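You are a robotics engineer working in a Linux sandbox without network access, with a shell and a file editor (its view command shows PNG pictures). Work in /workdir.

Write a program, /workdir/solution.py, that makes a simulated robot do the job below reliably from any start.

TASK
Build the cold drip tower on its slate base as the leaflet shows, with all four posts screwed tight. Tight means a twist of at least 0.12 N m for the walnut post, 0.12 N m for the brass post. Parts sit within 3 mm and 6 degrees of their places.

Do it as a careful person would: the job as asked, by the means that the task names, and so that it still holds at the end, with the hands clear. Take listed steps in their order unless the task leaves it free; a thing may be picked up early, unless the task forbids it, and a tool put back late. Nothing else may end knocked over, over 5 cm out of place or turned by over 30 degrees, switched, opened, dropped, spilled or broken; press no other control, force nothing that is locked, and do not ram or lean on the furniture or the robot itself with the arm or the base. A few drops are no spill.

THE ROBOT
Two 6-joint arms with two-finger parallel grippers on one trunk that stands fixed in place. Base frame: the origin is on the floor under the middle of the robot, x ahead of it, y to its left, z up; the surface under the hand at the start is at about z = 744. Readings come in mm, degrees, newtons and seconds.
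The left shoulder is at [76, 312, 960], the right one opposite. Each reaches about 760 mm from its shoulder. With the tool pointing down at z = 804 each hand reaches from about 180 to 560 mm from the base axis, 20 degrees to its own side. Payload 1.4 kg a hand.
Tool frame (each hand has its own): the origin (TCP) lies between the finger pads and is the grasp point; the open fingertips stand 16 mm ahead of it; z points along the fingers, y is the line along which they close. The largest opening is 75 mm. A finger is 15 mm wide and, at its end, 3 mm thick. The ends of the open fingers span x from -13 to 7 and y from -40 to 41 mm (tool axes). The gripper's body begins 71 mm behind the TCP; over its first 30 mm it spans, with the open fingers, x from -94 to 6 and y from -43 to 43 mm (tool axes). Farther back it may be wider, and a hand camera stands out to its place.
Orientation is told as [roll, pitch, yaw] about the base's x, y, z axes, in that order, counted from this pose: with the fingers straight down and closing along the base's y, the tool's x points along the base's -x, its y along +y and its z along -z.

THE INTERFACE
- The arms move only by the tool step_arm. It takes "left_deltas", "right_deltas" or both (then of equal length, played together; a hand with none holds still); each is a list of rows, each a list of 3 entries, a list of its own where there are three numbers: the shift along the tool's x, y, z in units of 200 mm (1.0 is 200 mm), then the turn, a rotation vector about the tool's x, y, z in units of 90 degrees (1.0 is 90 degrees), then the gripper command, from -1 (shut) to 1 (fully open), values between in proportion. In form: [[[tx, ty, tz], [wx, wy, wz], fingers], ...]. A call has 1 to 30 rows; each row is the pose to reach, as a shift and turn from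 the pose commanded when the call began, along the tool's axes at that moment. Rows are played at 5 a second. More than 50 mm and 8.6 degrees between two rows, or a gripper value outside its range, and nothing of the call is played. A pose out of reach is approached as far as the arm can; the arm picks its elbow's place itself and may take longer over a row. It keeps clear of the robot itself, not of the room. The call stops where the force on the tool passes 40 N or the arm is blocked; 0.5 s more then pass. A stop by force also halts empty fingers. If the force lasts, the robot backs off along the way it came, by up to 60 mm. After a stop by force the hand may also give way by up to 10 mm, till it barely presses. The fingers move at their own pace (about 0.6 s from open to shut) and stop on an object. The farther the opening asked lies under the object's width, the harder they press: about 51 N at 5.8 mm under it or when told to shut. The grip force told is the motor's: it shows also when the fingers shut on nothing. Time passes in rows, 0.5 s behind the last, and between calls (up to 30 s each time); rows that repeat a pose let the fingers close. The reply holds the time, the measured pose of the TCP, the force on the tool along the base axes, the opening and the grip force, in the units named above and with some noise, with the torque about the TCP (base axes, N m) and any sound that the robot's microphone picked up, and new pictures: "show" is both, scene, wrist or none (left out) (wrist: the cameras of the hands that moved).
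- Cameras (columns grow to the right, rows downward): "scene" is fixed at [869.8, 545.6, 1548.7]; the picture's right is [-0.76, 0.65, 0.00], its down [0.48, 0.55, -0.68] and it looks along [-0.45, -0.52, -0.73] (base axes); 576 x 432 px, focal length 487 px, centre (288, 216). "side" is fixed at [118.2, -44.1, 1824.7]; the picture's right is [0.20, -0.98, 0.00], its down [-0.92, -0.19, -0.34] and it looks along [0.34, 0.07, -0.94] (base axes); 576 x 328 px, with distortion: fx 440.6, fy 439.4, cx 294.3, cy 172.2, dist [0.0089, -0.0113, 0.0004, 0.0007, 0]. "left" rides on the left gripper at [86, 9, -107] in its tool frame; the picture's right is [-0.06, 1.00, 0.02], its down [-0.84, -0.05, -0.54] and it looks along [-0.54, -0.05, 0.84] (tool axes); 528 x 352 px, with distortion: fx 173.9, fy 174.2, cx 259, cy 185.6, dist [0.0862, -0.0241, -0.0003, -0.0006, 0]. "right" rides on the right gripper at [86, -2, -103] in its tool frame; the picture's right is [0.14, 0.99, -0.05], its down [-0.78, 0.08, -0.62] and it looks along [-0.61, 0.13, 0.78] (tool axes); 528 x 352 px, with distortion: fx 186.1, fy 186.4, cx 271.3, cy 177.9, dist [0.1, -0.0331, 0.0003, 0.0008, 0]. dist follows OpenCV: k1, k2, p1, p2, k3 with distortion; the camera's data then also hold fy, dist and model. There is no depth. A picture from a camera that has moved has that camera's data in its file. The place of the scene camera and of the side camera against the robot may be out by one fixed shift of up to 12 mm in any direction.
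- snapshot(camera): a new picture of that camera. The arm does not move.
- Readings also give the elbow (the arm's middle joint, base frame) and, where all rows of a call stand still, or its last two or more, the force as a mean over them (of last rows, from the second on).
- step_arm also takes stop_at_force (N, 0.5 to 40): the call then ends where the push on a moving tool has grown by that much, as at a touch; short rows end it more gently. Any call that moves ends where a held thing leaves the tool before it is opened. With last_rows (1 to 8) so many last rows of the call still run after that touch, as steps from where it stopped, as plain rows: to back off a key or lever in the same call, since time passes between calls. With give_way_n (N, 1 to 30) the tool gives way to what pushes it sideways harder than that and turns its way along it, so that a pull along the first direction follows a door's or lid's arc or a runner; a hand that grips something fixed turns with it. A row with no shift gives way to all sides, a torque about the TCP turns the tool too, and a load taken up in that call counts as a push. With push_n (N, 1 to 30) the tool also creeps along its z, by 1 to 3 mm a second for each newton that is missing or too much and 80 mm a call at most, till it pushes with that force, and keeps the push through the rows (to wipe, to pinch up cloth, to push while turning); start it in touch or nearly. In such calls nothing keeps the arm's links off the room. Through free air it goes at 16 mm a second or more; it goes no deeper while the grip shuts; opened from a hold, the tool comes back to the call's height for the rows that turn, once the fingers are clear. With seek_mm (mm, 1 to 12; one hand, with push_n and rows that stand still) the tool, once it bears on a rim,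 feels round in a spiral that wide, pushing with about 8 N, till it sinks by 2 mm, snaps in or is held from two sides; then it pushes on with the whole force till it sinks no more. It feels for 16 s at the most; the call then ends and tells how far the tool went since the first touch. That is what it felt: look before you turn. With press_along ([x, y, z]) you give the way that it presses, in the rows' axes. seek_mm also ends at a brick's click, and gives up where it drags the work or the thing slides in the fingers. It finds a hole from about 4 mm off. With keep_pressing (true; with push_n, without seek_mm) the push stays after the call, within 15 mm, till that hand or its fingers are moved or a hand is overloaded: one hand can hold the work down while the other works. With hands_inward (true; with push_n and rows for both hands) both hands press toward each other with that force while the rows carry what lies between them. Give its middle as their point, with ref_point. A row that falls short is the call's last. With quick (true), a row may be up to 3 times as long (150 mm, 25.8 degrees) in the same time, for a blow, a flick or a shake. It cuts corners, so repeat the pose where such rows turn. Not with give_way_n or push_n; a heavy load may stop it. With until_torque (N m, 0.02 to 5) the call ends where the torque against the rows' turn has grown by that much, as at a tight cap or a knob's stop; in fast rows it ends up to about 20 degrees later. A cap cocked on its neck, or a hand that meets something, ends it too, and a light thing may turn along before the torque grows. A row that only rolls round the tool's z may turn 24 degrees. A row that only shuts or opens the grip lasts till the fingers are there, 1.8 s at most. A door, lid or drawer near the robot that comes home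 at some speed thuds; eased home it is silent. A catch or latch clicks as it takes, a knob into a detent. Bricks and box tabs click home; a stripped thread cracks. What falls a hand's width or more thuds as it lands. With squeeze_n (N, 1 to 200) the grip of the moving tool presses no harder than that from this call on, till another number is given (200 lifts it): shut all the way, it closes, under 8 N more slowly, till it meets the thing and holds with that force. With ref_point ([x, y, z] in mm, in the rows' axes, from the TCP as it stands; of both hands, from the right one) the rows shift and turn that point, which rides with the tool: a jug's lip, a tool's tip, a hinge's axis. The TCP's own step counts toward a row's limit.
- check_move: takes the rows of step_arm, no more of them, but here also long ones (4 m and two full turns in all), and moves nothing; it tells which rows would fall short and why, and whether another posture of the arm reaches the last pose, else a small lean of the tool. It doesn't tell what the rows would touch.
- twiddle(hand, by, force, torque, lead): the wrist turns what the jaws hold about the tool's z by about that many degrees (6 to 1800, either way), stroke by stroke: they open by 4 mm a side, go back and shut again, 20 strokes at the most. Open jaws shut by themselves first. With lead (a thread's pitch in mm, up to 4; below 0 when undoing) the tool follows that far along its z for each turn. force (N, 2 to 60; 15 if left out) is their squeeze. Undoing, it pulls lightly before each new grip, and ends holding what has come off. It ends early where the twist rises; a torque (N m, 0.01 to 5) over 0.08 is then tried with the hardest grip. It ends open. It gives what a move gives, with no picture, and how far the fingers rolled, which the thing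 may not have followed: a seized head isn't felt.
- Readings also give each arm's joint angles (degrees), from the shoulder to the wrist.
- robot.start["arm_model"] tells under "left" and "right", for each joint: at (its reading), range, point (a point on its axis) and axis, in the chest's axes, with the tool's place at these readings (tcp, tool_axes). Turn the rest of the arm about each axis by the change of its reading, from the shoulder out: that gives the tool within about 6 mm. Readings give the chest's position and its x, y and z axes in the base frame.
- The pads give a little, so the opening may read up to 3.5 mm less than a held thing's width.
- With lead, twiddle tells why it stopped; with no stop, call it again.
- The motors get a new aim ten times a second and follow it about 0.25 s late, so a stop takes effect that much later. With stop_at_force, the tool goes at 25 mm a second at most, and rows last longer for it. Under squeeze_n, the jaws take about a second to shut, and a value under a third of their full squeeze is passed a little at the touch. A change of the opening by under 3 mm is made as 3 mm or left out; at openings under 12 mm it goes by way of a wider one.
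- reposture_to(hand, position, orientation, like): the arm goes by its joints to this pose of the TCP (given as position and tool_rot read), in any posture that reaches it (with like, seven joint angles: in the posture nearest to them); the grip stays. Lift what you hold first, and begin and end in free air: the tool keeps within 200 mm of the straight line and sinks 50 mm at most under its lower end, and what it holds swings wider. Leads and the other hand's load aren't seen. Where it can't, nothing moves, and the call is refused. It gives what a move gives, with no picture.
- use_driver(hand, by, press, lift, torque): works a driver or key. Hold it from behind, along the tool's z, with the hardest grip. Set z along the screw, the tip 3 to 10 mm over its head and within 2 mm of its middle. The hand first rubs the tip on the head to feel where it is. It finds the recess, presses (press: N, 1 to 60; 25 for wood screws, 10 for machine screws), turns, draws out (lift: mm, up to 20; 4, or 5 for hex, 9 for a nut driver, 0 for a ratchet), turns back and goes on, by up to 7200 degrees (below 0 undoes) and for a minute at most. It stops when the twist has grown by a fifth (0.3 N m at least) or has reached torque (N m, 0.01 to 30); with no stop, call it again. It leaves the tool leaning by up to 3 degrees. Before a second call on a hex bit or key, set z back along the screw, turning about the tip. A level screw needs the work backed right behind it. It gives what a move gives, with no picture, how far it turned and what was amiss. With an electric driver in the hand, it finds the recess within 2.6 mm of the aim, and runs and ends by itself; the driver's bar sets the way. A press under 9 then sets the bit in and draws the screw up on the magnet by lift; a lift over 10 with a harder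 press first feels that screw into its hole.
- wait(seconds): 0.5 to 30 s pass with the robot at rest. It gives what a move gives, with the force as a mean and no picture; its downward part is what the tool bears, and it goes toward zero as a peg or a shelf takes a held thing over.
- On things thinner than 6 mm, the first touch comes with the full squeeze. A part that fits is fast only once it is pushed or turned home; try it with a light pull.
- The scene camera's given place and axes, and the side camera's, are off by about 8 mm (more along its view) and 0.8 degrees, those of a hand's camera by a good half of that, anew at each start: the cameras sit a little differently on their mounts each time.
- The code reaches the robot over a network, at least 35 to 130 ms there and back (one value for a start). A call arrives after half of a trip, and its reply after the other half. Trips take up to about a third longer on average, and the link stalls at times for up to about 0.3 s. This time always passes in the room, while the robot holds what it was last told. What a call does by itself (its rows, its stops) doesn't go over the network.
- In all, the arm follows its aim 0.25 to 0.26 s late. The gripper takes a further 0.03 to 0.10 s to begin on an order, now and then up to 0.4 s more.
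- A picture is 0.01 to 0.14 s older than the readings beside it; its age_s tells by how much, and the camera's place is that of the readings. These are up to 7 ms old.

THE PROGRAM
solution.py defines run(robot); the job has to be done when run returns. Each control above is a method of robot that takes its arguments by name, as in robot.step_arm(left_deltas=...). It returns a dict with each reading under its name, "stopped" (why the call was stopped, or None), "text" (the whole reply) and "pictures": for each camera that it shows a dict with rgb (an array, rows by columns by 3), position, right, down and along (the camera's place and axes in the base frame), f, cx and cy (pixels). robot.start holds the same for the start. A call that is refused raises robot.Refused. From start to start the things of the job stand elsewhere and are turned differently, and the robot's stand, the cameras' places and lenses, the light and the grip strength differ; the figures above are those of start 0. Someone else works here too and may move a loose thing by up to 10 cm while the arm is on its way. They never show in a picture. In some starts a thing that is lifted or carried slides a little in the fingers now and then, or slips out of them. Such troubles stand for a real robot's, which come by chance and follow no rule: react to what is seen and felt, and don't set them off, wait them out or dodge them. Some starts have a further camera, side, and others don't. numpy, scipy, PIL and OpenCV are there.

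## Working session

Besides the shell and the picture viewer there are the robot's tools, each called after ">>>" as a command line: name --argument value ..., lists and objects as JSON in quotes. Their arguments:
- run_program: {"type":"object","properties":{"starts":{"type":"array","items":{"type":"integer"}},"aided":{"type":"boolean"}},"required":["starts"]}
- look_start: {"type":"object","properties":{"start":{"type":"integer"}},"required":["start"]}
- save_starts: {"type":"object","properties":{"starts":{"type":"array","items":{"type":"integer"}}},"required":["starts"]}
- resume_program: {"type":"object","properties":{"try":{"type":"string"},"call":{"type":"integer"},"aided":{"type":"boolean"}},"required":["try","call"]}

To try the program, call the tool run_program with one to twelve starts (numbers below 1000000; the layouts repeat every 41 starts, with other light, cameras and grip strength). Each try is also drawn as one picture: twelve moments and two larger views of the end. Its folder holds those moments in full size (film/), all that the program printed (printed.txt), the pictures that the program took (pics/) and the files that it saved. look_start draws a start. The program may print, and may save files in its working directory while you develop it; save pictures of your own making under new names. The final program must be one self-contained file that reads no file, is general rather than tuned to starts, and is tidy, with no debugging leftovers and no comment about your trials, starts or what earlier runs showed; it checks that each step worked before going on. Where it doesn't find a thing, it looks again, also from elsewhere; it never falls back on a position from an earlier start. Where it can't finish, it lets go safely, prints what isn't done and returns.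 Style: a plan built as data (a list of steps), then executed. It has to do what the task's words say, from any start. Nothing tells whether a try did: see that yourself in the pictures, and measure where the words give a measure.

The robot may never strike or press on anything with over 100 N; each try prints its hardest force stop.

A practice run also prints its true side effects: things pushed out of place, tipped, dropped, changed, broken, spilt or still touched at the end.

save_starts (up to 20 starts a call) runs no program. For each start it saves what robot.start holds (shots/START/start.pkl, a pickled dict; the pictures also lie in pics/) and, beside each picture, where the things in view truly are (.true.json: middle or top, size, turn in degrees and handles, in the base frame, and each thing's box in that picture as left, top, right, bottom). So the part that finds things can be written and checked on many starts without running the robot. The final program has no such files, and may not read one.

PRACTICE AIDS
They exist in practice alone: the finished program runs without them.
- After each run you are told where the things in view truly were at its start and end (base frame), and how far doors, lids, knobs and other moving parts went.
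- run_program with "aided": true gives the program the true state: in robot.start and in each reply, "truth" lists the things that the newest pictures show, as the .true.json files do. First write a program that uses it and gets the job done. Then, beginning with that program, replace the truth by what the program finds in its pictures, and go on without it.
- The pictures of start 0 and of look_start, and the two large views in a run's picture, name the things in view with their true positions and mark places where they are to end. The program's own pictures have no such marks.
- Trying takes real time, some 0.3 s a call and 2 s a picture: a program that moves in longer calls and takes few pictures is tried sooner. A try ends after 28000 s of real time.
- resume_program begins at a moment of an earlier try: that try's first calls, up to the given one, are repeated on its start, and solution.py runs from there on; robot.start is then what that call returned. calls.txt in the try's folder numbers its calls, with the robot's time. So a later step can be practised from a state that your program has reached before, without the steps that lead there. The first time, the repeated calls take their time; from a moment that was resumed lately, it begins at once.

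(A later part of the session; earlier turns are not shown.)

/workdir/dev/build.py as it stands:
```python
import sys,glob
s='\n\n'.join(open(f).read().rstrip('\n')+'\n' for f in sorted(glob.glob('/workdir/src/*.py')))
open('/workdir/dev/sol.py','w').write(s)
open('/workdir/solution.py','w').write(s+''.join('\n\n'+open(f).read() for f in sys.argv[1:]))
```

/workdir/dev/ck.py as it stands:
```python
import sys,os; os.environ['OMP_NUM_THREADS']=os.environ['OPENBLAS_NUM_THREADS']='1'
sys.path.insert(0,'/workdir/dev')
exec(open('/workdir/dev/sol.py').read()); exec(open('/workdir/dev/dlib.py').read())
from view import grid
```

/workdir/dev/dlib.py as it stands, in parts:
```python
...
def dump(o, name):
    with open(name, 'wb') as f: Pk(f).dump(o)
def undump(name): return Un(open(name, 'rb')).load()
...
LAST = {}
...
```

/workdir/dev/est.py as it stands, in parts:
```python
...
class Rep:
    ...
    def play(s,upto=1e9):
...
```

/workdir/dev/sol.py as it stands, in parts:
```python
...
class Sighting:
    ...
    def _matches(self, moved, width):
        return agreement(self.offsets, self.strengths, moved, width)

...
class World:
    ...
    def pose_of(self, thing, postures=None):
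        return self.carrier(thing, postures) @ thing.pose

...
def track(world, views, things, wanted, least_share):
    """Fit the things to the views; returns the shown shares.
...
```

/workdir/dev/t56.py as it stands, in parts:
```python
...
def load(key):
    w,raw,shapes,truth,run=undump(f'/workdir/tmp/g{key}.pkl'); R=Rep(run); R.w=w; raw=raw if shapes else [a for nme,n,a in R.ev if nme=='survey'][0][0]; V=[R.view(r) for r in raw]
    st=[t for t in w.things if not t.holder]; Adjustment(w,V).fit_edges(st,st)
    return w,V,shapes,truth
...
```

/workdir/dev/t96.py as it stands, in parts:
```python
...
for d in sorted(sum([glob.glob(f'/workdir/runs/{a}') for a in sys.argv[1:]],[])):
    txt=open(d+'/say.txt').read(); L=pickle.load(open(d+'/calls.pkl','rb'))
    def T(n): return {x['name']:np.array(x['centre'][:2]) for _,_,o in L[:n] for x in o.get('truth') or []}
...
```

```bash
cd /workdir; sed -n 235,602p src/c_vision.py
```

```text
    beyond: float = 0.0


class World:
    """One joint estimate of the arms' errors, the cameras' mounts, the parts' scale and poses.

    What the error terms leave unexplained is an arm's quirk, which holds only near the posture of its last picture.
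    """

    SCALE = 0

    def __init__(self, start):
        self.scale = 1.0
        self.base = self.top = self.bare = self.foreign = self.clutter = self.pegs = None
        self.things, self.phantoms = [], []
        self.greys = {}
        self.covariance = np.array([[2.5 ** 2]])
        self.errors, self.stands, self.mounts = {}, {}, {}
        self.quirks, self.anchors = dict.fromkeys(SIDE, np.zeros(6)), dict.fromkeys(SIDE, JOINT_LOW)
        self.error_slots, self.quirk_slots, self.stand_slots, self.mount_slots = {}, {}, {}, {}
        for hand in SIDE:
            picture = start["pictures"][hand]
            camera = shift(picture["position"])
            axes = np.transpose([picture["right"], picture["down"], picture["along"]])
            camera[:3, :3] = Rotation.from_matrix(axes).as_matrix()
            self.mounts[hand] = inverse(read_pose(hand, start)) @ camera
            self.errors[hand] = USUAL_ERRORS
            self.stands[hand] = STANDS[hand] @ turn(EY, STAND_PITCH)
            self.error_slots[hand] = self._new_slot(TERM_SPREAD)
            self.quirk_slots[hand] = self._new_slot(QUIRK_SPREAD)
            self.stand_slots[hand] = self._new_slot(STAND_SPREAD)
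            self.mount_slots[hand] = self._new_slot(MOUNT_SPREAD, attitude_of(self.mounts[hand]))

    @property
    def table(self):
        return self.base.pose[2, 3]

    def _new_slot(self, spread, axes=np.eye(4)):
        slot = slice(len(self.covariance), len(self.covariance) + len(spread))
        self.covariance = np.pad(self.covariance, (0, len(spread)))
        self.loosen(slot, spread, axes)
        return slot

    def loosen(self, slot, spread, axes=np.eye(4)):
        """Add doubt to a slot; for a pose, along and about the axes of a frame set off from its origin."""
        turning = np.eye(len(spread))
        if len(spread) == 6:
            turning = twist_transfer(axes[:3, 3], np.zeros(3)) @ np.kron(np.eye(2), axes[:3, :3])
        self.covariance[slot, slot] += turning @ np.diag(np.square(spread)) @ turning.T

    def add(self, shape, pose, spread):
        self.things.append(Thing(shape, pose, self._new_slot(spread)))
        return self.things[-1]

    def reset(self, thing, pose, spread, axes=np.eye(4), holder=None, parent=None):
        thing.pose, thing.holder, thing.parent, thing.seat = pose, holder, parent, None
        thing.home, thing.play = pose, np.array(spread)
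        self.covariance[thing.slot] = 0
        self.covariance[:, thing.slot] = 0
        self.loosen(thing.slot, spread, axes)

    def familiarity(self, hand, joints):
        return np.exp(-(norm(joints - self.anchors[hand]) / 35) ** 2)

    def _fade(self, slot, kept, spread):
        self.covariance[slot] *= kept
        self.covariance[:, slot] *= kept
        self.loosen(slot, np.sqrt(1 - kept ** 2) * spread)

    def drift(self, things, postures):
        """Allow for what may have changed since the last pictures."""
        for hand, posture in postures.items():
            kept = 0.995 * self.familiarity(hand, posture.joints)
            self.quirks[hand], self.anchors[hand] = kept * self.quirks[hand], posture.joints
            self._fade(self.quirk_slots[hand], kept, QUIRK_SPREAD)
            self.loosen(self.error_slots[hand], 0.01 * TERM_SPREAD)
        for thing in things:
            if thing.parent and not thing.seat:
                offset = np.clip(twist_between(thing.home, thing.pose), -thing.play * (2, 2, 0, 2, 2, 2), 2 * thing.play)
                thing.pose = twisted(thing.home, 0.96 * offset)
                self._fade(thing.slot, 0.96, thing.play)
            else:
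                self.loosen(thing.slot, HELD_DRIFT if thing.holder else LOOSE_DRIFT)

    def offsets(self, hand, joints, terms):
        """How much the true joint angles exceed these readings."""
        return terms @ self.errors[hand] + self.familiarity(hand, joints) * self.quirks[hand]

    def true_joints(self, hand, posture):
        return posture.joints + self.offsets(hand, posture.joints, posture.terms) + posture.slack

    def frames(self, hand, posture):
        return link_frames(self.stands[hand], self.true_joints(hand, posture))

    def tool(self, hand, posture):
        return self.frames(hand, posture)[6]

    def carrier(self, thing, postures=None):
        """The frame in which a thing's pose is kept."""
        if thing.holder:
            return self.tool(thing.holder, postures[thing.holder])
        return self.pose_of(thing.parent, postures) if thing.parent else np.eye(4)

    def pose_of(self, thing, postures=None):
        return self.carrier(thing, postures) @ thing.pose

    def goal(self, seat):
        """The pose of a seat; between two supports it lies along their line."""
        poses = [self.pose_of(support) @ seat.pose for support in seat.supports]
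        if len(poses) == 1:
            return aligned(poses[0], rotated(aligned(self.pose_of(seat.supports[0]), EZ), seat.pose[:3, 2]))
        return shift(np.mean(poses, axis=0)[:3, 3]) @ turn(EZ, heading((poses[0] - poses[1])[:3, 3]))

    def solids(self, shape, pose):
        return shape.solids * (1, 1, 1, self.scale) @ inverse(pose)

    def aim(self, view, margin=2):
        """Set the view's camera pose and gripper mask from the present estimate."""
        tool = self.tool(view.hand, view.posture)
        view.pose = tool @ self.mounts[view.hand]
        view.mask_gripper(tool, margin)

    def outline(self, shape, poses, eye, stride):
        """Edge samples of a shape at each pose, in the base frame."""
        eyes = np.einsum("nij,ni->nj", poses[:, :3, :3], eye - poses[:, :3, 3]) / self.scale
        samples, seen = shape.outline(eyes, stride)
        samples = rotated(poses[:, None], samples) * self.scale
        samples[:, :, 0] += poses[:, None, :3, 3]
        return samples, seen

    def behind_other_arm(self, view, points):
        hand = OTHER[view.hand]
        posture = view.postures[hand]
        balls = arm_balls(self.frames(hand, posture), hand_balls(posture.opening, self.mounts[hand]))
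        centres, spots = balls[:, :3] - view.eye, points - view.eye
        along = unit(spots) @ centres.T
        crossed = norm(centres) ** 2 - along ** 2 < (balls[:, 3] + 3) ** 2
        return np.any(crossed & (along > 0) & (along < norm(spots)[..., None] + 3), axis=-1)


class Adjustment:
    """Least-squares update of the world model from a set of views."""

    DRAWS = np.r_[np.zeros((1, 6)), np.random.default_rng(0).normal(size=(600, 6))]

    def __init__(self, world, views):
        self.world, self.views = world, views
        postures = {id(p): (hand, p) for view in views for hand, p in view.postures.items()
                    if hand == view.hand or any(t.holder == hand for t in world.things)}.values()
        self.postures = [posture for _, posture in postures]
        self.known = len(world.covariance)
        self.covariance = np.pad(world.covariance, (0, 6 * len(postures)))
        self.covariance[self.known:, self.known:] = np.diag(np.ravel(
            [SLACK_SPREAD ** 2 + (1 - world.familiarity(hand, p.joints) ** 2) * QUIRK_SPREAD ** 2 for hand, p in postures]))
        self.prior = self.information = np.linalg.inv(self.covariance)
        self.gone = np.concatenate([np.zeros(self.known)] + [p.slack for p in self.postures])
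        self.before = [(world, name, copy(getattr(world, name)))
                       for name in ("scale", "errors", "quirks", "stands", "mounts", "covariance")]
        self.before += [(t, "pose", t.pose) for t in world.things] + [(p, "slack", p.slack) for p in self.postures]

    def undo(self):
        for owner, name, value in self.before:
            setattr(owner, name, copy(value))
        for view in self.views:
            self.world.aim(view)

    def _slack_slot(self, posture):
        first = self.known + 6 * [id(p) for p in self.postures].index(id(posture))
        return slice(first, first + 6)

    def tool_links(self, hand, posture):
        """How the tool twists about the base's origin as the state changes."""
        frames = self.world.frames(hand, posture)
        slope = twist_transfer(frames[6, :3, 3], np.zeros(3)) @ jacobian(frames)
        links = self.rider_links(np.eye(4), self.world.stands[hand], self.world.stand_slots[hand])
        links[:, self.world.error_slots[hand]] = slope @ posture.terms
        links[:, self.world.quirk_slots[hand]] = slope * self.world.familiarity(hand, posture.joints)
        links[:, self._slack_slot(posture)] = slope
        return links

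    def rider_links(self, tool, pose, slot):
        """The same for something whose pose is kept in the tool's frame."""
        links = np.zeros((6, len(self.gone)))
        links[:, slot] = twist_transfer((tool @ pose)[:3, 3], np.zeros(3)) @ np.kron(np.eye(2), tool[:3, :3])
        return links

    def thing_links(self, thing, postures):
        links = self.rider_links(self.world.carrier(thing, postures), thing.pose, thing.slot)
        if thing.holder:
            return links + self.tool_links(thing.holder, postures[thing.holder])
        return links + self.thing_links(thing.parent, postures) if thing.parent else links

    def mount_links(self, view):
        world = self.world
        return self.rider_links(world.tool(view.hand, view.posture), world.mounts[view.hand],
                                world.mount_slots[view.hand])

    def solve(self, terms):
        """The step of the state that best meets the (links, matrix, vector) terms."""
        matrix, vector = self.prior.copy(), -self.prior @ self.gone
        for links, own_matrix, own_vector in terms:
            used = np.flatnonzero(links.any(axis=0))
            links = links[:, used]
            matrix[np.ix_(used, used)] += links.T @ own_matrix @ links
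            vector[used] += links.T @ own_vector
        self.information = matrix
        return np.linalg.solve(matrix, vector)

    def apply(self, step):
        world = self.world
        self.gone += step
        world.scale *= 1 + step[world.SCALE] / 100
        for hand in SIDE:
            world.errors[hand] = world.errors[hand] + step[world.error_slots[hand]]
            world.quirks[hand] = world.quirks[hand] + step[world.quirk_slots[hand]]
            world.stands[hand] = twisted(world.stands[hand], step[world.stand_slots[hand]])
            world.mounts[hand] = twisted(world.mounts[hand], step[world.mount_slots[hand]])
        for thing in world.things:
            thing.pose = twisted(thing.pose, step[thing.slot])
        for posture in self.postures:
            posture.slack = posture.slack + step[self._slack_slot(posture)]
        self.covariance = np.linalg.inv(self.information)
        known = self.covariance[:self.known, :self.known]
        world.covariance = (known + known.T) / 2
        for view in self.views:
            world.aim(view)

    def _sighting(self, view, samples, spacing, origin, links, scaled, least_reach, vagueness=0.0):
        links = np.r_[twist_transfer(np.zeros(3), origin) @ links, np.zeros((1, len(self.gone)))]
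        links[6, self.world.SCALE] = scaled
        sighting = Sighting(view, samples, spacing, origin, links, self.covariance, least_reach, vagueness)
        if sighting.trust.sum() < 3:
            return None
        sighting.search()
        return sighting

    def _finger_sightings(self, view, least_reach):
        tool = self.world.tool(view.hand, view.posture)
        samples = rotated(tool, finger_edges(view.posture.opening))
        samples[:, 0] += tool[:3, 3]
        samples = samples[view.project(samples[:, 0])[1]]
        yield None, self._sighting(view, samples, EDGE_STEP, tool[:3, 3], -self.mount_links(view), 0, least_reach)

    def _thing_sightings(self, view, things, least_reach):
        world = self.world
        camera_links = self.tool_links(view.hand, view.posture) + self.mount_links(view)
        poses = {thing: world.pose_of(thing, view.postures) for thing in world.things}
        middles = {t: placed(poses[t], EZ * t.shape.height / 2) - view.eye for t in world.things}
        sizes = {t: np.arcsin(min(1, 1.1 * np.hypot(t.shape.radius, t.shape.height / 2) / norm(middles[t])))
                 for t in world.things}
        for thing in things:
            pose, distance = poses[thing], norm(middles[thing])
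            if distance > 3.4 * view.focus[0] + 100 or middles[thing] @ view.pose[:3, 2] < -thing.shape.radius / 2:
                continue
            stride = max(1, int(2.0 * distance / view.focus[0] / EDGE_STEP))
            samples, seen = world.outline(thing.shape, pose[None], view.eye, stride)
            samples = samples[seen & view.sees(samples[:, :, 0])[1]]
            if len(samples) < 4:
                continue
            blockers = [world.solids(t.shape, poses[t]) for t in world.things
                        if t is not thing and not t.shape.clear
                        and unit(middles[t]) @ unit(middles[thing]) > np.cos(sizes[t] + sizes[thing])]
            samples = samples[~hidden(np.concatenate(blockers + [ROBOT_SHADE]), samples[:, 0], view.eye, 0.8)
                              & ~world.behind_other_arm(view, samples[:, 0])]
            links = self.thing_links(thing, view.postures) - camera_links
            vagueness = HELD_VAGUENESS.get(thing.shape, 0) * (thing.holder == view.hand)
            yield thing, self._sighting(view, samples, EDGE_STEP * stride, pose[:3, 3], links, 1, least_reach, vagueness)

    def _guess(self, sightings):
        """Move outlines together to the best of many states that are drawn from the present doubt."""
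        if all(sighting.doubt < 0.7 for sighting in sightings):
            return
        slopes, trust, offsets, strengths = map(np.concatenate, zip(
            *[(s.slopes[:, :7] @ s.links, s.trust, s.offsets, s.strengths) for s in sightings]))
        used = np.flatnonzero(slopes.any(axis=0))
        motions = slopes[:, used] @ np.linalg.cholesky(self.covariance[np.ix_(used, used)] + 1e-7 * np.eye(len(used)))
        powers, modes = np.linalg.eigh(motions.T * trust @ motions / trust.sum())
        motions, sizes = motions @ modes[:, -6:], np.sqrt(np.maximum(powers[-6:], 1e-6))
        chosen = np.searchsorted(np.cumsum(trust), np.linspace(0.005, 0.995, 100) * trust.sum())
        best = np.zeros((1, 6))
        for pixels, count, width in ((6, 600, 1.2), (1.0, 40, 0.9), (0.4, 30, 0.7)):
            spread = np.minimum(1.4 * sizes ** 2 / (sizes ** 2 + 0.2), pixels / sizes)
            draws = (best[:, None] + spread * self.DRAWS[:count]).reshape(-1, 6)
            fit = agreement(offsets[chosen], strengths[chosen], draws @ motions[chosen].T, width).max(axis=-1).mean(axis=-1)
            best = draws[np.argsort(0.006 * norm(draws) ** 2 - fit)[:8]]
        for sighting, moved in zip(sightings, np.split(motions @ best[0], np.cumsum([len(s.trust) for s in sightings]))):
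            sighting.moved = moved

    def fit_edges(self, things, steady=(), fingers=False, rounds=2):
        """Fit the outlines of the things, the steady ones as one scene; returns the sightings of each."""
        found = []
        for view in self.views:
            self.world.aim(view)
        for count in range(rounds):
            least_reach = 0.3 if count else 0.6
            found = [pair for view in self.views for pair in self._thing_sightings(view, things, least_reach)]
            if fingers:
                found += [pair for view in self.views for pair in self._finger_sightings(view, least_reach)]
            found = [(thing, sighting) for thing, sighting in found if sighting]
            for group in ([[s for thing, s in found if thing in steady and s.view is view] for view in self.views]
                          + [[s] for thing, s in found if thing not in steady]):
                self._guess(group)
            for width in (1.0, 0.7, 0.6) if count else (1.4, 1.2, 1.0, 0.8, 0.7):
                step = self.solve((s.links, *s.equations(width)) for _, s in found)
                for _, sighting in found:
                    sighting.follow(step)
            self.apply(step)
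        return {thing: [s for t, s in found if t is thing] for thing in things + [None]}

    def fit_features(self, matches):
        """Make matched picture features agree with the cameras' poses."""
        for width in (0.08, 0.05, 0.03, 0.015, 0.008, 0.005, 0.003, 0.003):
            links = {view: twist_transfer(np.zeros(3), view.eye)
                     @ (self.tool_links(view.hand, view.posture) + self.mount_links(view)) for view in self.views}
            terms = []
            for first, second, a, b in matches:
                a, b, line = rotated(first.pose, a), rotated(second.pose, b), first.eye - second.eye
                normal = np.cross(a, b)
                turn_a, turn_b = np.cross(a, np.cross(b, line)), np.cross(b, np.cross(line, a))
                size = np.hypot(norm(turn_a), norm(turn_b))
                miss = normal @ line / size
                normal -= np.outer(normal @ unit(line), unit(line))
                slopes = np.c_[normal, turn_a * RAD, -normal, turn_b * RAD] / size[:, None]
                weighted = slopes.T / (1 + (miss / width) ** 2) ** 2 / max(width, 0.012) ** 2
                terms.append((np.r_[links[first], links[second]], weighted @ slopes, -weighted @ miss))
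            self.apply(self.solve(terms))


def match_features(world, views):
    """Pairs of views with the rays of the features that both show."""
    detector = cv2.SIFT_create(900, contrastThreshold=0.012, enable_precise_upscale=True)
    features = {}
    for view in views:
        world.aim(view, margin=8)
        keys, codes = detector.detectAndCompute(cv2.cvtColor(view.rgb, cv2.COLOR_RGB2GRAY), view.free)
        if len(keys) > 10:
            rays = view.rays(np.array([key.pt for key in keys]))
            spots = placed(view.pose, rays * 2000)
            keep = view.project(spots)[1] & ~world.behind_other_arm(view, spots)
            if keep.sum() > 10:
                features[view] = rays[keep], np.sqrt(codes / codes.sum(axis=1, keepdims=True))[keep]
    matches = []
    for first, second in combinations(features, 2):
        likeness = features[first][1] @ features[second][1].T
        partner = likeness.argmax(axis=1)
        gaps = 1 + np.partition(-likeness, 1, axis=1)[:, :2]
        good = (gaps[:, 0] < 0.6 * gaps[:, 1]) & (likeness.argmax(axis=0)[partner] == np.arange(len(partner)))
        if good.sum() >= 10 and norm(first.eye - second.eye) > 30:
            matches.append((first, second, features[first][0][good], features[second][0][partner[good]]))
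    return matches


def fit_mount(world, views):
    """Locate a camera on its hand by the fingers, which stand still while the background blurs."""
    view = copy(views[0])
    view.smooth = np.mean([other.smooth for other in views], axis=0)
    view.pose = world.mounts[view.hand]
    samples = finger_edges(view.posture.opening)
    across = 1.5 * view.trace(samples)[1]
    span = np.arange(-10, 11)
    shifts = rotated(view.pose, list(product(span, span, 2 * span)))
    pixels, inside = view.project(samples[:, 0] - shifts[:, None])
    rise = np.log((view.colours(pixels + across).sum(axis=-1) + 60) / (view.colours(pixels - across).sum(axis=-1) + 60))
    adjustment = Adjustment(world, [view])
    step = np.zeros(len(adjustment.gone))
    step[world.mount_slots[view.hand]][:3] = shifts[np.argmax(np.sum(rise * inside, axis=1))]
    adjustment.apply(step)
    return adjustment.fit_edges([], fingers=True, rounds=4)[None][0].support
```

```bash
cd /workdir; grep -n "^def track" -A45 src/d_finding.py; sed -n 115,205p src/c_vision.py; sed -n 695,702p runs/027_start318/calls.txt; grep -n snapshot runs/027_start318/calls.txt | awk -F: '$1>675 && $1<700'; ls runs/027_start318/pics | sed -n 1,3p
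```

```text
407:def track(world, views, things, wanted, least_share):
408-    """Fit the things to the views; returns the shown shares.
409-
410-    Where wanted things are missed, the fit is tried with more doubt about the arms, then about those things.
411-    """
412-    world.drift(things, views[0].postures)
413-    steady = [t for t in things if not t.holder and not t.seat]
414-    adjustment = Adjustment(world, views)
415-    first = shown_shares(adjustment.fit_edges(things, steady))
416-    missed = [t for t in wanted if first.get(t, 1) < least_share + (0.25 if t.holder else 0.1)]
417-    if not missed:
418-        return first
419-    for doubt, moved in ((2.5, []), (0.5, missed)):
420-        adjustment.undo()
421-        for slot in world.quirk_slots.values():
422-            world.loosen(slot, doubt * QUIRK_SPREAD)
423-        for thing in moved:
424-            unsettle(world, views, thing)
425-        shares = shown_shares(Adjustment(world, views).fit_edges(things, [t for t in steady if t not in moved], rounds=3))
426-        if sum(shares.get(t, 0) - max(first[t] + 0.08, least_share + (0.1 if t.holder else 0)) for t in missed) > 0:
427-            return shares
428-    adjustment.undo()
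429-    Adjustment(world, views).fit_edges([t for t in things if first.get(t, 1) >= least_share], steady)
430-    return first
431-
432-
433-def find_clutter(world, points):
434-    """Those feature points that crowd above the table and belong to no part, such as the leaflet's."""
435-    points = points[(points[:, 2] > world.table + 25) & (points[:, 0] > 200)]
436-    for thing in world.things:
437-        points = points[thing.shape.distance(placed(inverse(thing.pose), points) / world.scale) > 30]
438-    points = np.unique(np.rint(points / 8), axis=0) * 8
439-    return cKDTree(points[cKDTree(points).query_ball_point(points, 30, return_length=True) > 8])
440-
441-
442-def survey(world, views, shapes):
443-    """Calibrate arms and cameras on the first views, and find everything on the table."""
444-    for hand in SIDE:
445-        fit_mount(world, [view for view in views if view.hand == hand])
446-    matches = match_features(world, views)
447-    Adjustment(world, views).fit_features(matches)
448-    points = triangulate(matches)
449-    rough_height = np.percentile(points[(np.abs(points[:, :2] - (400, 0)) < (200, 420)).all(axis=1), 2], 20)
450-    for hand in SIDE:
451-        world.greys[hand] = table_grey([view for view in views if view.hand == hand], rough_height - BOARD.height)
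452-    finder = Finder(world, views)


def agreement(offsets, strengths, moved, width):
    """How well each of the edges found agrees with an outline that is moved by so many pixels."""
    return strengths * np.exp(-0.5 * ((offsets - moved[..., None]) / width) ** 2)


class Sighting:
    """The edges that a view shows near the expected outline of one thing."""

    PEAKS = 4
    NOISE = 0.55

    def __init__(self, view, samples, spacing, origin, links, covariance, least_reach, vagueness):
        pixels, normals, stretch, trust, border = view.trace(samples)
        keep = trust > 0.1
        self.pixels, self.normals, self.points = pixels[keep], normals[keep], samples[keep, 0]
        self.border = border[keep]
        self.trust = (trust * np.minimum(stretch * spacing / 2.5, 1))[keep]
        gradient = np.stack([np.sum((view.project(self.points + 0.1 * axis)[0] - self.pixels) * self.normals, axis=1)
                             for axis in np.eye(3)], axis=1) * 10
        arms = self.points - origin
        self.slopes = np.c_[gradient, np.cross(arms, gradient) * RAD, np.sum(arms * gradient, axis=1) / 100,
                            gradient @ unit(samples[:, 0].sum(axis=0) - len(samples) * view.eye), self.normals, self.border]
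        self.view, self.links, self.vagueness = view, links, vagueness
        own = self.slopes[:, :7]
        doubt = np.sqrt(np.sum(own @ (links @ covariance @ links.T) * own, axis=1))
        self.doubt = max(np.percentile(doubt, 80) if keep.any() else 0, least_reach)
        self.moved = np.zeros(len(own))
        self.looseness = 0.2 + 0.3 * min(self.doubt, 3)
        self.support = 0.0

    def search(self):
        """Find the strongest edges across the outline."""
        reach = min(np.ceil(2.5 * self.doubt + 2), 14)
        steps = np.arange(-reach - 1, reach + 1.1, 0.5)
        sideways = self.normals[:, ::-1] * (1, -1)
        grid = (self.pixels[:, None, None] + self.normals[:, None, None] * steps[:, None, None]
                + sideways[:, None, None] * np.array([-1.2, 0, 1.2])[:, None])
        strip = self.view.colours(grid)
        line = strip.mean(axis=2)
        rise = norm(line[:, 2:] - line[:, :-2])
        slant = norm(strip[:, 1:-1, 2] - strip[:, 1:-1, 0]) / 2.4
        before, here, after = rise[:, :-2], rise[:, 1:-1], rise[:, 2:]
        strength = here ** 2 / (here ** 2 + 16) / (1 + (2.2 * slant[:, 1:-1] / (here + 1)) ** 4)
        strength *= here / (cv2.dilate(rise, np.ones((1, 13), np.uint8))[:, 1:-1] + 1e-6)
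        strength *= (here > before) & (here >= after)
        place = steps[2:-2] + 0.25 * (after - before) / np.maximum(2 * here - before - after, 1e-6)
        best = np.argsort(-strength, axis=1)[:, :self.PEAKS]
        self.strengths = np.take_along_axis(strength, best, axis=1)
        self.offsets = np.clip(np.take_along_axis(place, best, axis=1), -20, 20)

    def _matches(self, moved, width):
        return agreement(self.offsets, self.strengths, moved, width)

    def equations(self, width):
        """Normal equations for the state, with this picture's own error in depth, small shift and blur taken out."""
        matches = self._matches(self.moved, width)
        total = matches.sum(axis=1) + 1e-9
        aims = np.sum(matches * self.offsets, axis=1) / total
        weighted = self.slopes.T * (self.trust * total / (total + 0.15) / self.NOISE ** 2)
        matrix, vector = weighted @ self.slopes, weighted @ aims
        own = matrix[7:, 7:] + np.diag(np.array([self.vagueness + 0.01, self.looseness, self.looseness, 0.15]) ** -2)
        self.own = np.linalg.solve(own, np.c_[matrix[7:, :7], vector[7:]])
        reduced = np.c_[matrix[:7, :7], vector[:7]] - matrix[:7, 7:] @ self.own
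        return reduced[:, :7], reduced[:, 7]

    def follow(self, step):
        """Move the outline by a step of the state; in its support, edges of a rare direction count for more."""
        change = self.links @ step
        own = self.own[:, 7] - self.own[:, :7] @ change
        self.moved = self.slopes @ np.r_[change, own]
        self.looseness = np.sqrt(0.12 ** 2 + 0.35 * own[1:3] @ own[1:3])
        matches = self._matches(self.slopes[:, :8] @ np.r_[change, own[0]], 0.9).max(axis=1)
        weights = self.trust * np.where(self.border, 1, 0.4)
        weights /= np.sum(self.normals @ (self.normals.T * weights @ self.normals) * self.normals, axis=1) / weights.sum() + 0.2
        self.support = np.minimum(1.5 * matches, 1) @ weights / weights.sum()


# ------------------------------------------------------------- world model

HELD_DRIFT = np.array([0.4, 0.25, 0.4, 0.2, 0.4, 0.2])
LOOSE_DRIFT = np.array([0.5, 0.5, 0.02, 0.005, 0.005, 0.3])
# Dark, shiny or clear parts between the fingers tell their distance from that hand's camera only within so many mm.
HELD_VAGUENESS = dict.fromkeys((RING, AMBER_GLASS, FILTER, SPREADER, BLUE_GLASS, NOZZLE, COVER, FINIAL), 5.0)


@dataclass(eq=False)
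class Thing:
    """A part; its pose is in the frame of the hand that holds it, or of the thing it is built on.

695 1035.0 s check_move
696 1037.6 s step_arm
697 1037.7 s snapshot
698 1037.8 s check_move
699 1043.2 s step_arm
700 1045.6 s check_move
701 1050.6 s step_arm
702 1050.7 s snapshot
678:678 1009.0 s snapshot
681:681 1013.9 s snapshot
684:684 1017.1 s snapshot
691:691 1030.4 s snapshot
694:694 1034.8 s snapshot
697:697 1037.7 s snapshot
000_left.json
000_left.png
000_right.json
```

```bash
cd /workdir; python3 dev/build.py; cd dev; cat > t98.py <<'E'
"""replay to the gauge, save the state there"""
from est import *
import re
for run in sys.argv[1:]:
    R=Rep(run); txt=open(R.dir+'/say.txt').read()
    for n in [int(x) for x in re.findall(r'\[(\d+) \d+s\] GAUGE',txt)][:1]:
        try:
            for _ in R.play(n): pass
            L=pickle.load(open(R.dir+'/calls.pkl','rb'))
            T={x['name']:np.array(x['centre']) for _,_,o in L[:n] for x in o.get('truth') or []}
            dump((R.args,T),f'/workdir/tmp/gauge_{R.dir[-12:]}.pkl'); print(run,n,'ok',flush=True)
        except Exception as e: print(run,'ERR',repr(e))
E
time python3 t98.py 027_start318 028_start359
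```

```text
027_start318 699 ok
028_start359 670 ok
real	1m45.382s
user	1m44.254s
sys	0m0.312s
```

```bash
cd /workdir/dev; ls -la ../tmp/gauge_*; cat > t99.py <<'E'
from ck import *
args,T=undump(f'../tmp/gauge_{sys.argv[1]}.pkl'); w,V,things,wanted,ls=args; t=wanted[0]
r=track(*args); print(r[t],[round(s.support,2) for s in LAST['S'][t]])
true=(T['glass server']-T['slate tower base'])[:2]; est=(w.pose_of(t)-w.base.pose)[:2,3]
print('true',true,'est',est,'coaster true',(T['cork coaster']-T['slate tower base'])[:2],(w.pose_of(t.parent)-w.base.pose)[:2,3])
ims=[]
for s in LAST['S'][t]:
    v=s.view; c=s.pixels.mean(0); h=int(max(np.ptp(s.pixels,axis=0))*.7); k=480/(2*h)
    M=np.array([[k,0,240-k*c[0]],[0,k,240-k*c[1]]]); im=cv2.warpAffine(v.rgb,M,(480,480),flags=cv2.INTER_CUBIC)
    for p,q in zip(s.pixels+s.normals*s.moved[:,None],s._matches(s.moved,.8).max(1)):
        cv2.circle(im,tuple(np.rint(M@np.r_[p,1]).astype(int).tolist()),1,(0,255,0) if q>.3 else (255,0,255),-1)
    ims.append(im[::-1,::-1,::-1])
cv2.imwrite('/workdir/tmp/v.png',np.vstack([np.hstack(ims[:3]),np.hstack(ims[3:6])]))
E
python3 t99.py 027_start318
```

```text
-rw-r--r-- 1 agent agent 18811525 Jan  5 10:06 ../tmp/gauge_027_start318.pkl
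-rw-r--r-- 1 agent agent 18810325 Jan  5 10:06 ../tmp/gauge_028_start359.pkl
0.4638038445077961 [np.float64(0.54), np.float64(0.65), np.float64(0.48), np.float64(0.47), np.float64(0.4), np.float64(0.54)]
true [-3.  2.] est [-0.81  0.7 ] coaster true [0. 0.] [-0.32  0.83]
```

View /workdir/tmp/v.png

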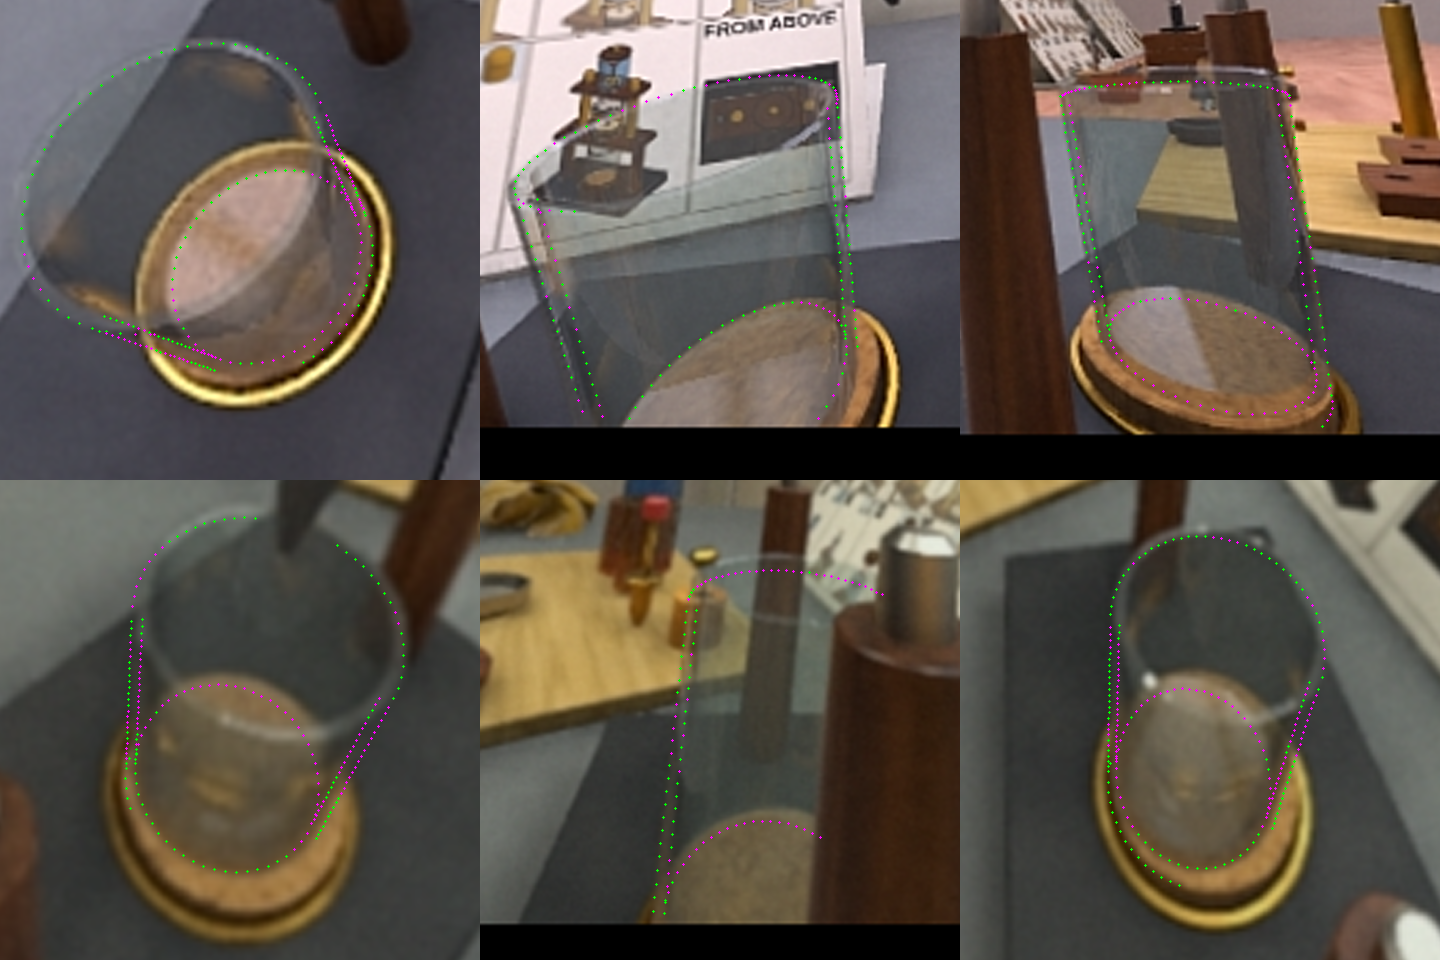

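```bash
cd /workdir; sed -n 1,150p src/b_shapes.py; grep -n "def trace" -A28 src/c_vision.py; grep -n "^def shown_shares" -A14 src/d_finding.py;  grep -n "^def unsettle" -A14 src/d_finding.py
```

```text
# ------------------------------------------------------------------ shapes

EDGE_STEP = 2.5
FACETS = 12


def prism(x, low, high):
    """Bounding planes of a cone's frustum between two (radius, height) pairs."""
    (r0, z0), (r1, z1) = low, high
    out, up = unit(np.array([z1 - z0, r0 - r1], float))
    a = np.arange(FACETS) * 2 * np.pi / FACETS
    sides = np.c_[out * np.cos(a), out * np.sin(a), np.full(FACETS, up),
                  -out * (0.966 * r0 + x * np.cos(a)) - up * z0]
    return np.r_[sides, [[0, 0, -1, z0], [0, 0, 1, -z1]]]


def block(low, high):
    """Bounding planes of a box."""
    return np.resize(np.r_[np.c_[-np.eye(3), low], np.c_[np.eye(3), np.negative(high)]], (FACETS + 2, 4))


def depth_outside(solids, points):
    """How far each point lies outside each convex solid."""
    flat = solids.reshape(-1, 4).astype(np.float32)
    heights = flat[:, :3] @ points.reshape(-1, 3).T.astype(np.float32) + flat[:, 3:]
    depth = heights.reshape(len(solids), FACETS + 2, points.size // 3).max(axis=1)
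    return depth.T.reshape(points.shape[:-1] + (len(solids),))


def hidden(solids, points, eye, slack=0.25):
    """Whether a solid lies between each point and the eye."""
    flat = solids.reshape(-1, 4).astype(np.float32)
    shape = (len(solids), FACETS + 2, points.size // 3)
    start = flat[:, :3] @ points.reshape(-1, 3).T.astype(np.float32) + flat[:, 3:] + slack
    rate = flat[:, :3] @ (eye - points).reshape(-1, 3).T.astype(np.float32)
    crossing = -start / np.where(rate == 0, 1e-9, rate)
    enter = np.where(rate < 0, crossing, 0).reshape(shape).max(axis=1, initial=0)
    leave = np.where(rate >= 0, crossing, 1).reshape(shape).min(axis=1, initial=1)
    return (enter < leave).any(axis=0).reshape(points.shape[:-1])


def outside(gaps):
    """Signed distance from a box, given the gaps to it along its axes."""
    return norm(np.maximum(gaps, 0)) + np.minimum(gaps.max(axis=-1), 0)


def straight_edge(start, end, face, other_face):
    """Edge samples: point, tangent and the spans of the two faces that meet there."""
    start, end = np.array(start, float), np.array(end, float)
    count = max(1, int(norm(end - start) / EDGE_STEP) - 1)
    points = start + np.outer(np.arange(1, count + 1) / (count + 1), end - start)
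    return np.stack(np.broadcast_arrays(points, unit(end - start), face, other_face), axis=1)


def round_edge(x, corner, before, after):
    count = max(8, int(2 * np.pi * corner[0] / EDGE_STEP))
    a = np.arange(count) * 2 * np.pi / count
    out = np.c_[np.cos(a), np.sin(a), 0 * a]
    point, face, other_face = (out * r + EZ * z for r, z in (corner, before, after))
    return np.stack([point + EX * x, np.cross(EZ, out), face - point, other_face - point], axis=1)


class Shape:
    """Edges, smooth flanks and solids of a part, with its foot at the origin."""

    def __init__(self, name):
        self.name = name
        self.edges = np.zeros((0, 4, 3))
        self.tubes = np.zeros(0)
        self.flanks = np.zeros((0, 5))
        self.solids = np.zeros((0, FACETS + 2, 4))
        self.sleeves = np.zeros((0, 5))
        self.box = self.mouth = self.inside = None
        self.round, self.clear = True, False
        self.paint = []

    def _add_edges(self, edges, tube=0.0):
        self.edges = np.r_[self.edges, edges]
        self.tubes = np.r_[self.tubes, np.full(len(edges), tube)]
        self.height = np.max(self.edges[:, 0, 2] + self.tubes)
        self.radius = norm(self.edges[:, 0, :2]).max()

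    def _add_flank(self, x, low, high):
        facing = unit(np.array([high[1] - low[1], low[0] - high[0]], float))
        spots = np.linspace(low, high, max(3, int((high[1] - low[1]) / EDGE_STEP) + 1))[1:-1]
        self.flanks = np.r_[self.flanks, [(x, *spot, *facing) for spot in spots]]

    def turned(self, *profile, at=(0,)):
        """Add a turned piece; its (radius, height) profile runs up the outside, then inward."""
        bore = profile[-1][0] or -np.inf
        for x in at:
            for before, corner, after in zip(((0, profile[0][1]),) + profile, profile, profile[1:]):
                if unit(np.subtract(corner, before)) @ unit(np.subtract(after, corner)) < 0.8:
                    self._add_edges(round_edge(x, corner, before, after))
            for (r0, z0), (r1, z1) in zip(profile, profile[1:]):
                if z1 > z0:
                    self._add_flank(x, (r0, z0), (r1, z1))
                    self.solids = np.r_[self.solids, [prism(x, (r0, z0), (r1, z1))]]
                    self.sleeves = np.r_[self.sleeves, [(x, min(bore, r0 - 2), max(r0, r1), z0, z1)]]
        return self

    def slab(self, length, width, height, holes=()):
        self.round, self.box = False, np.array([length, width, height]) / 2
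        corners = np.array([(1, 1, 0), (-1, 1, 0), (-1, -1, 0), (1, -1, 0)]) * (length / 2, width / 2, 0)
        up = EZ * height
        for k in range(4):
            a, b, c = corners[k], corners[k - 1], corners[k - 2]
            self._add_edges(straight_edge(a, b, c - b, up))
            self._add_edges(straight_edge(a + up, b + up, c - b, -up))
            self._add_edges(straight_edge(b, b + up, a - b, c - b))
        for x, radius in holes:
            self._add_edges(round_edge(x, (radius, height), (radius + 9, height), (radius, 0)))
        self.solids = np.r_[self.solids, [block(corners[2], corners[0] + up)]]
        return self

    def dished(self, *profile):
        """Add the edges of a hollow, which show even between narrow faces; the profile runs inward over its rim."""
        self.mouth = profile[1][0] + 0.1
        for before, corner, after in zip(profile, profile[1:], profile[2:]):
            self._add_edges(round_edge(0, corner, before, after) * [[1], [1], [3], [3]])
        return self

    def bored(self, radius):
        """Add the edge of a hole in the foot."""
        self._add_edges(round_edge(0, (radius, 0), (radius + 9, 0), (radius, 9)))
        return self

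    def glazed(self, floor, rim):
        """Make the part a glass, whose inner wall shows through from its floor to its rim."""
        self.clear, self.inside = True, np.transpose([floor, rim])
        self._add_edges(round_edge(0, floor, (0, floor[1]), (0, floor[1])))
        self._add_flank(0, floor, rim)
        return self

    def hoop(self, radius, height, tube):
        for side in (-1, 1):
            self._add_edges(round_edge(0, *[(radius, height)] * 3), side * tube)
        self.sleeves = np.r_[self.sleeves, [(0, radius - tube, radius + tube, height - tube, height + tube)]]
        return self

    def domed(self, radius, height):
        """Add a ball about a point of the axis; its outline is sampled across evenly spread tangents."""
        tangents = (turn(EZ, 137.5 * np.arange(26)) @ turn(EY, np.arcsin(np.linspace(-0.96, 0.96, 26)) / RAD))[:, :3, 0]
        self._add_edges(np.stack(np.broadcast_arrays(EZ * height, tangents, 0 * EZ, 0 * EZ), axis=1), radius)
        self.solids = np.r_[self.solids, [prism(0, (radius, height), (0.7 * radius, height + 0.7 * radius))]]
        self.sleeves = np.r_[self.sleeves, [(0, -np.inf, radius, height, height + radius)]]
        return self

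    def painted(self, colour, heights, radius=0.0, spots=None):
        """Note the colour that shows at these heights, on a circle or at the given spots."""
101:    def trace(self, samples):
102-        """Edge samples in the picture: pixels, outward normals, length per mm, and trust."""
103-        points = samples[..., 0, :]
104-        pixels = self.project(points)[0]
105-        along, first, second = ((self.project(points + 0.1 * samples[..., k, :])[0] - pixels) * 10
106-                                for k in (1, 2, 3))
107-        normals = unit(along)[..., ::-1] * (1, -1)
108-        first, second = np.sum(first * normals, axis=-1), np.sum(second * normals, axis=-1)
109-        normals *= np.where(first + second > 0, -1, 1)[..., None]
110-        border = first * second > 0
111-        narrow = np.minimum(np.abs(first), np.abs(second))
112-        broad = np.maximum(np.abs(first), np.abs(second))
113-        trust = np.where(border, np.clip(broad / 4, 0.2, 1), 0.6 * np.clip(narrow - 3, 0, 1))
114-        return pixels, normals, norm(along), trust, border
115-
116-
117-def agreement(offsets, strengths, moved, width):
118-    """How well each of the edges found agrees with an outline that is moved by so many pixels."""
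119-    return strengths * np.exp(-0.5 * ((offsets - moved[..., None]) / width) ** 2)
120-
121-
122-class Sighting:
123-    """The edges that a view shows near the expected outline of one thing."""
124-
125-    PEAKS = 4
126-    NOISE = 0.55
127-
128-    def __init__(self, view, samples, spacing, origin, links, covariance, least_reach, vagueness):
129-        pixels, normals, stretch, trust, border = view.trace(samples)
369:def shown_shares(sightings, leniency=0.15):
370-    """For each thing that the views should show, how much of its expected outline they do show.
371-
372-    The share exceeds that in the worst view by no more than the leniency.
373-    """
374-    shares = {}
375-    for thing, found in sightings.items():
376-        weights, supports = np.array([s.trust.sum() for s in found]), np.array([s.support for s in found])
377-        if weights.sum() > 6:
378-            shares[thing] = np.min(supports[weights > 12] + leniency, initial=weights @ supports / weights.sum())
379-    return shares
380-
381-
382-def tell_ends(world, views, thing):
383-    """Turn a lying thing end for end if the views show it better that way."""
395:def unsettle(world, views, thing):
396-    """Allow that a thing has slid in the fingers or in its seat, or has been pushed along the table."""
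397-    if not (thing.holder or thing.seat):
398-        return world.loosen((world.base if thing.parent else thing).slot, 7 * LOOSE_DRIFT)
399-    spread, axes = SEAT_SLIDE, np.eye(4)
400-    if thing.holder:
401-        tilt = heading(-world.carrier(thing, views[0].postures)[2, [2, 0]])
402-        spread, axes = HELD_SLIDES[len(views) > 1 and not thing.shape.slender], shift(-thing.pose[:3, 3]) @ turn(EY, tilt)
403-    Finder(world, views).grope(thing, spread, axes)
404-    world.loosen(thing.slot, spread / 3, axes)
405-
406-
407-def track(world, views, things, wanted, least_share):
408-    """Fit the things to the views; returns the shown shares.
409-
```

```bash
cd /workdir/dev; df -h /workdir | tail -1; for d in ../runs/02[6-9]* ../runs/030*; do [ -f $d/events.pkl ] && [ $(ls $d/pics | wc -l) -gt 100 ] && echo -n "${d##*/} "; done; echo
```

```text
/dev/vda        252G   36G   46G  44% /
026_start250 026_start255 026_start256 026_start260 026_start266 026_start269 026_start276 026_start283 026_start284 026_start285 027_start287 027_start289 027_start299 027_start306 027_start309 027_start317 027_start318 027_start322 027_start324 028_start328 028_start331 028_start333 028_start339 028_start345 028_start347 028_start352 028_start359 028_start361 028_start368 029_start330 029_start334 029_start335 029_start336 029_start341 029_start343 029_start356 029_start360 029_start363 029_start386 030_start411 030_start414 030_start419 030_start423 030_start424 030_start428 030_start437 030_start440 030_start448 030_start464 
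```

```bash
cd /workdir/dev; rm ../tmp/gauge_*; mkdir -p ../tmp/gauge; cat > t98.py <<'E'
"""replay to the gauges, save the states there"""
import est
from est import *
import re
old=est.track
for run in sys.argv[1:]:
    R=Rep(run); txt=open(R.dir+'/say.txt').read(); N=[int(x) for x in re.findall(r'\[(\d+) \d+s\] GAUGE',txt)]
    if not N: continue
    L=pickle.load(open(R.dir+'/calls.pkl','rb')); G=[n for name,n,a in R.ev if name=='track' and len(a[0])>2]
    def tr(*a):
        if len(a[1])>2:
            n=G.pop(0); T={}
            for _,_,o in L[:n]:
                for x in o.get('truth') or []: T[x['name']]=np.array(x['centre'])
            dump((a,T),f'/workdir/tmp/gauge/{R.dir[-12:]}_{n}.pkl'); print(run,n,'ok',flush=True)
        return old(*a)
    est.track=tr
    try:
        for _ in R.play(max(N)+.5): pass
    except Exception as e: print(run,'ERR',repr(e),flush=True)
E
L=($(cd ../runs; ls -d 02[6-9]* 030*)); (python3 t98.py ${L[@]:0:25} > /tmp/g1.txt 2>&1 & python3 t98.py ${L[@]:25} > /tmp/g2.txt 2>&1; wait)
```

```text
Still running in the background as job /tmp/bash_jobs.1000/37901b448c34 (pid 12124).
```

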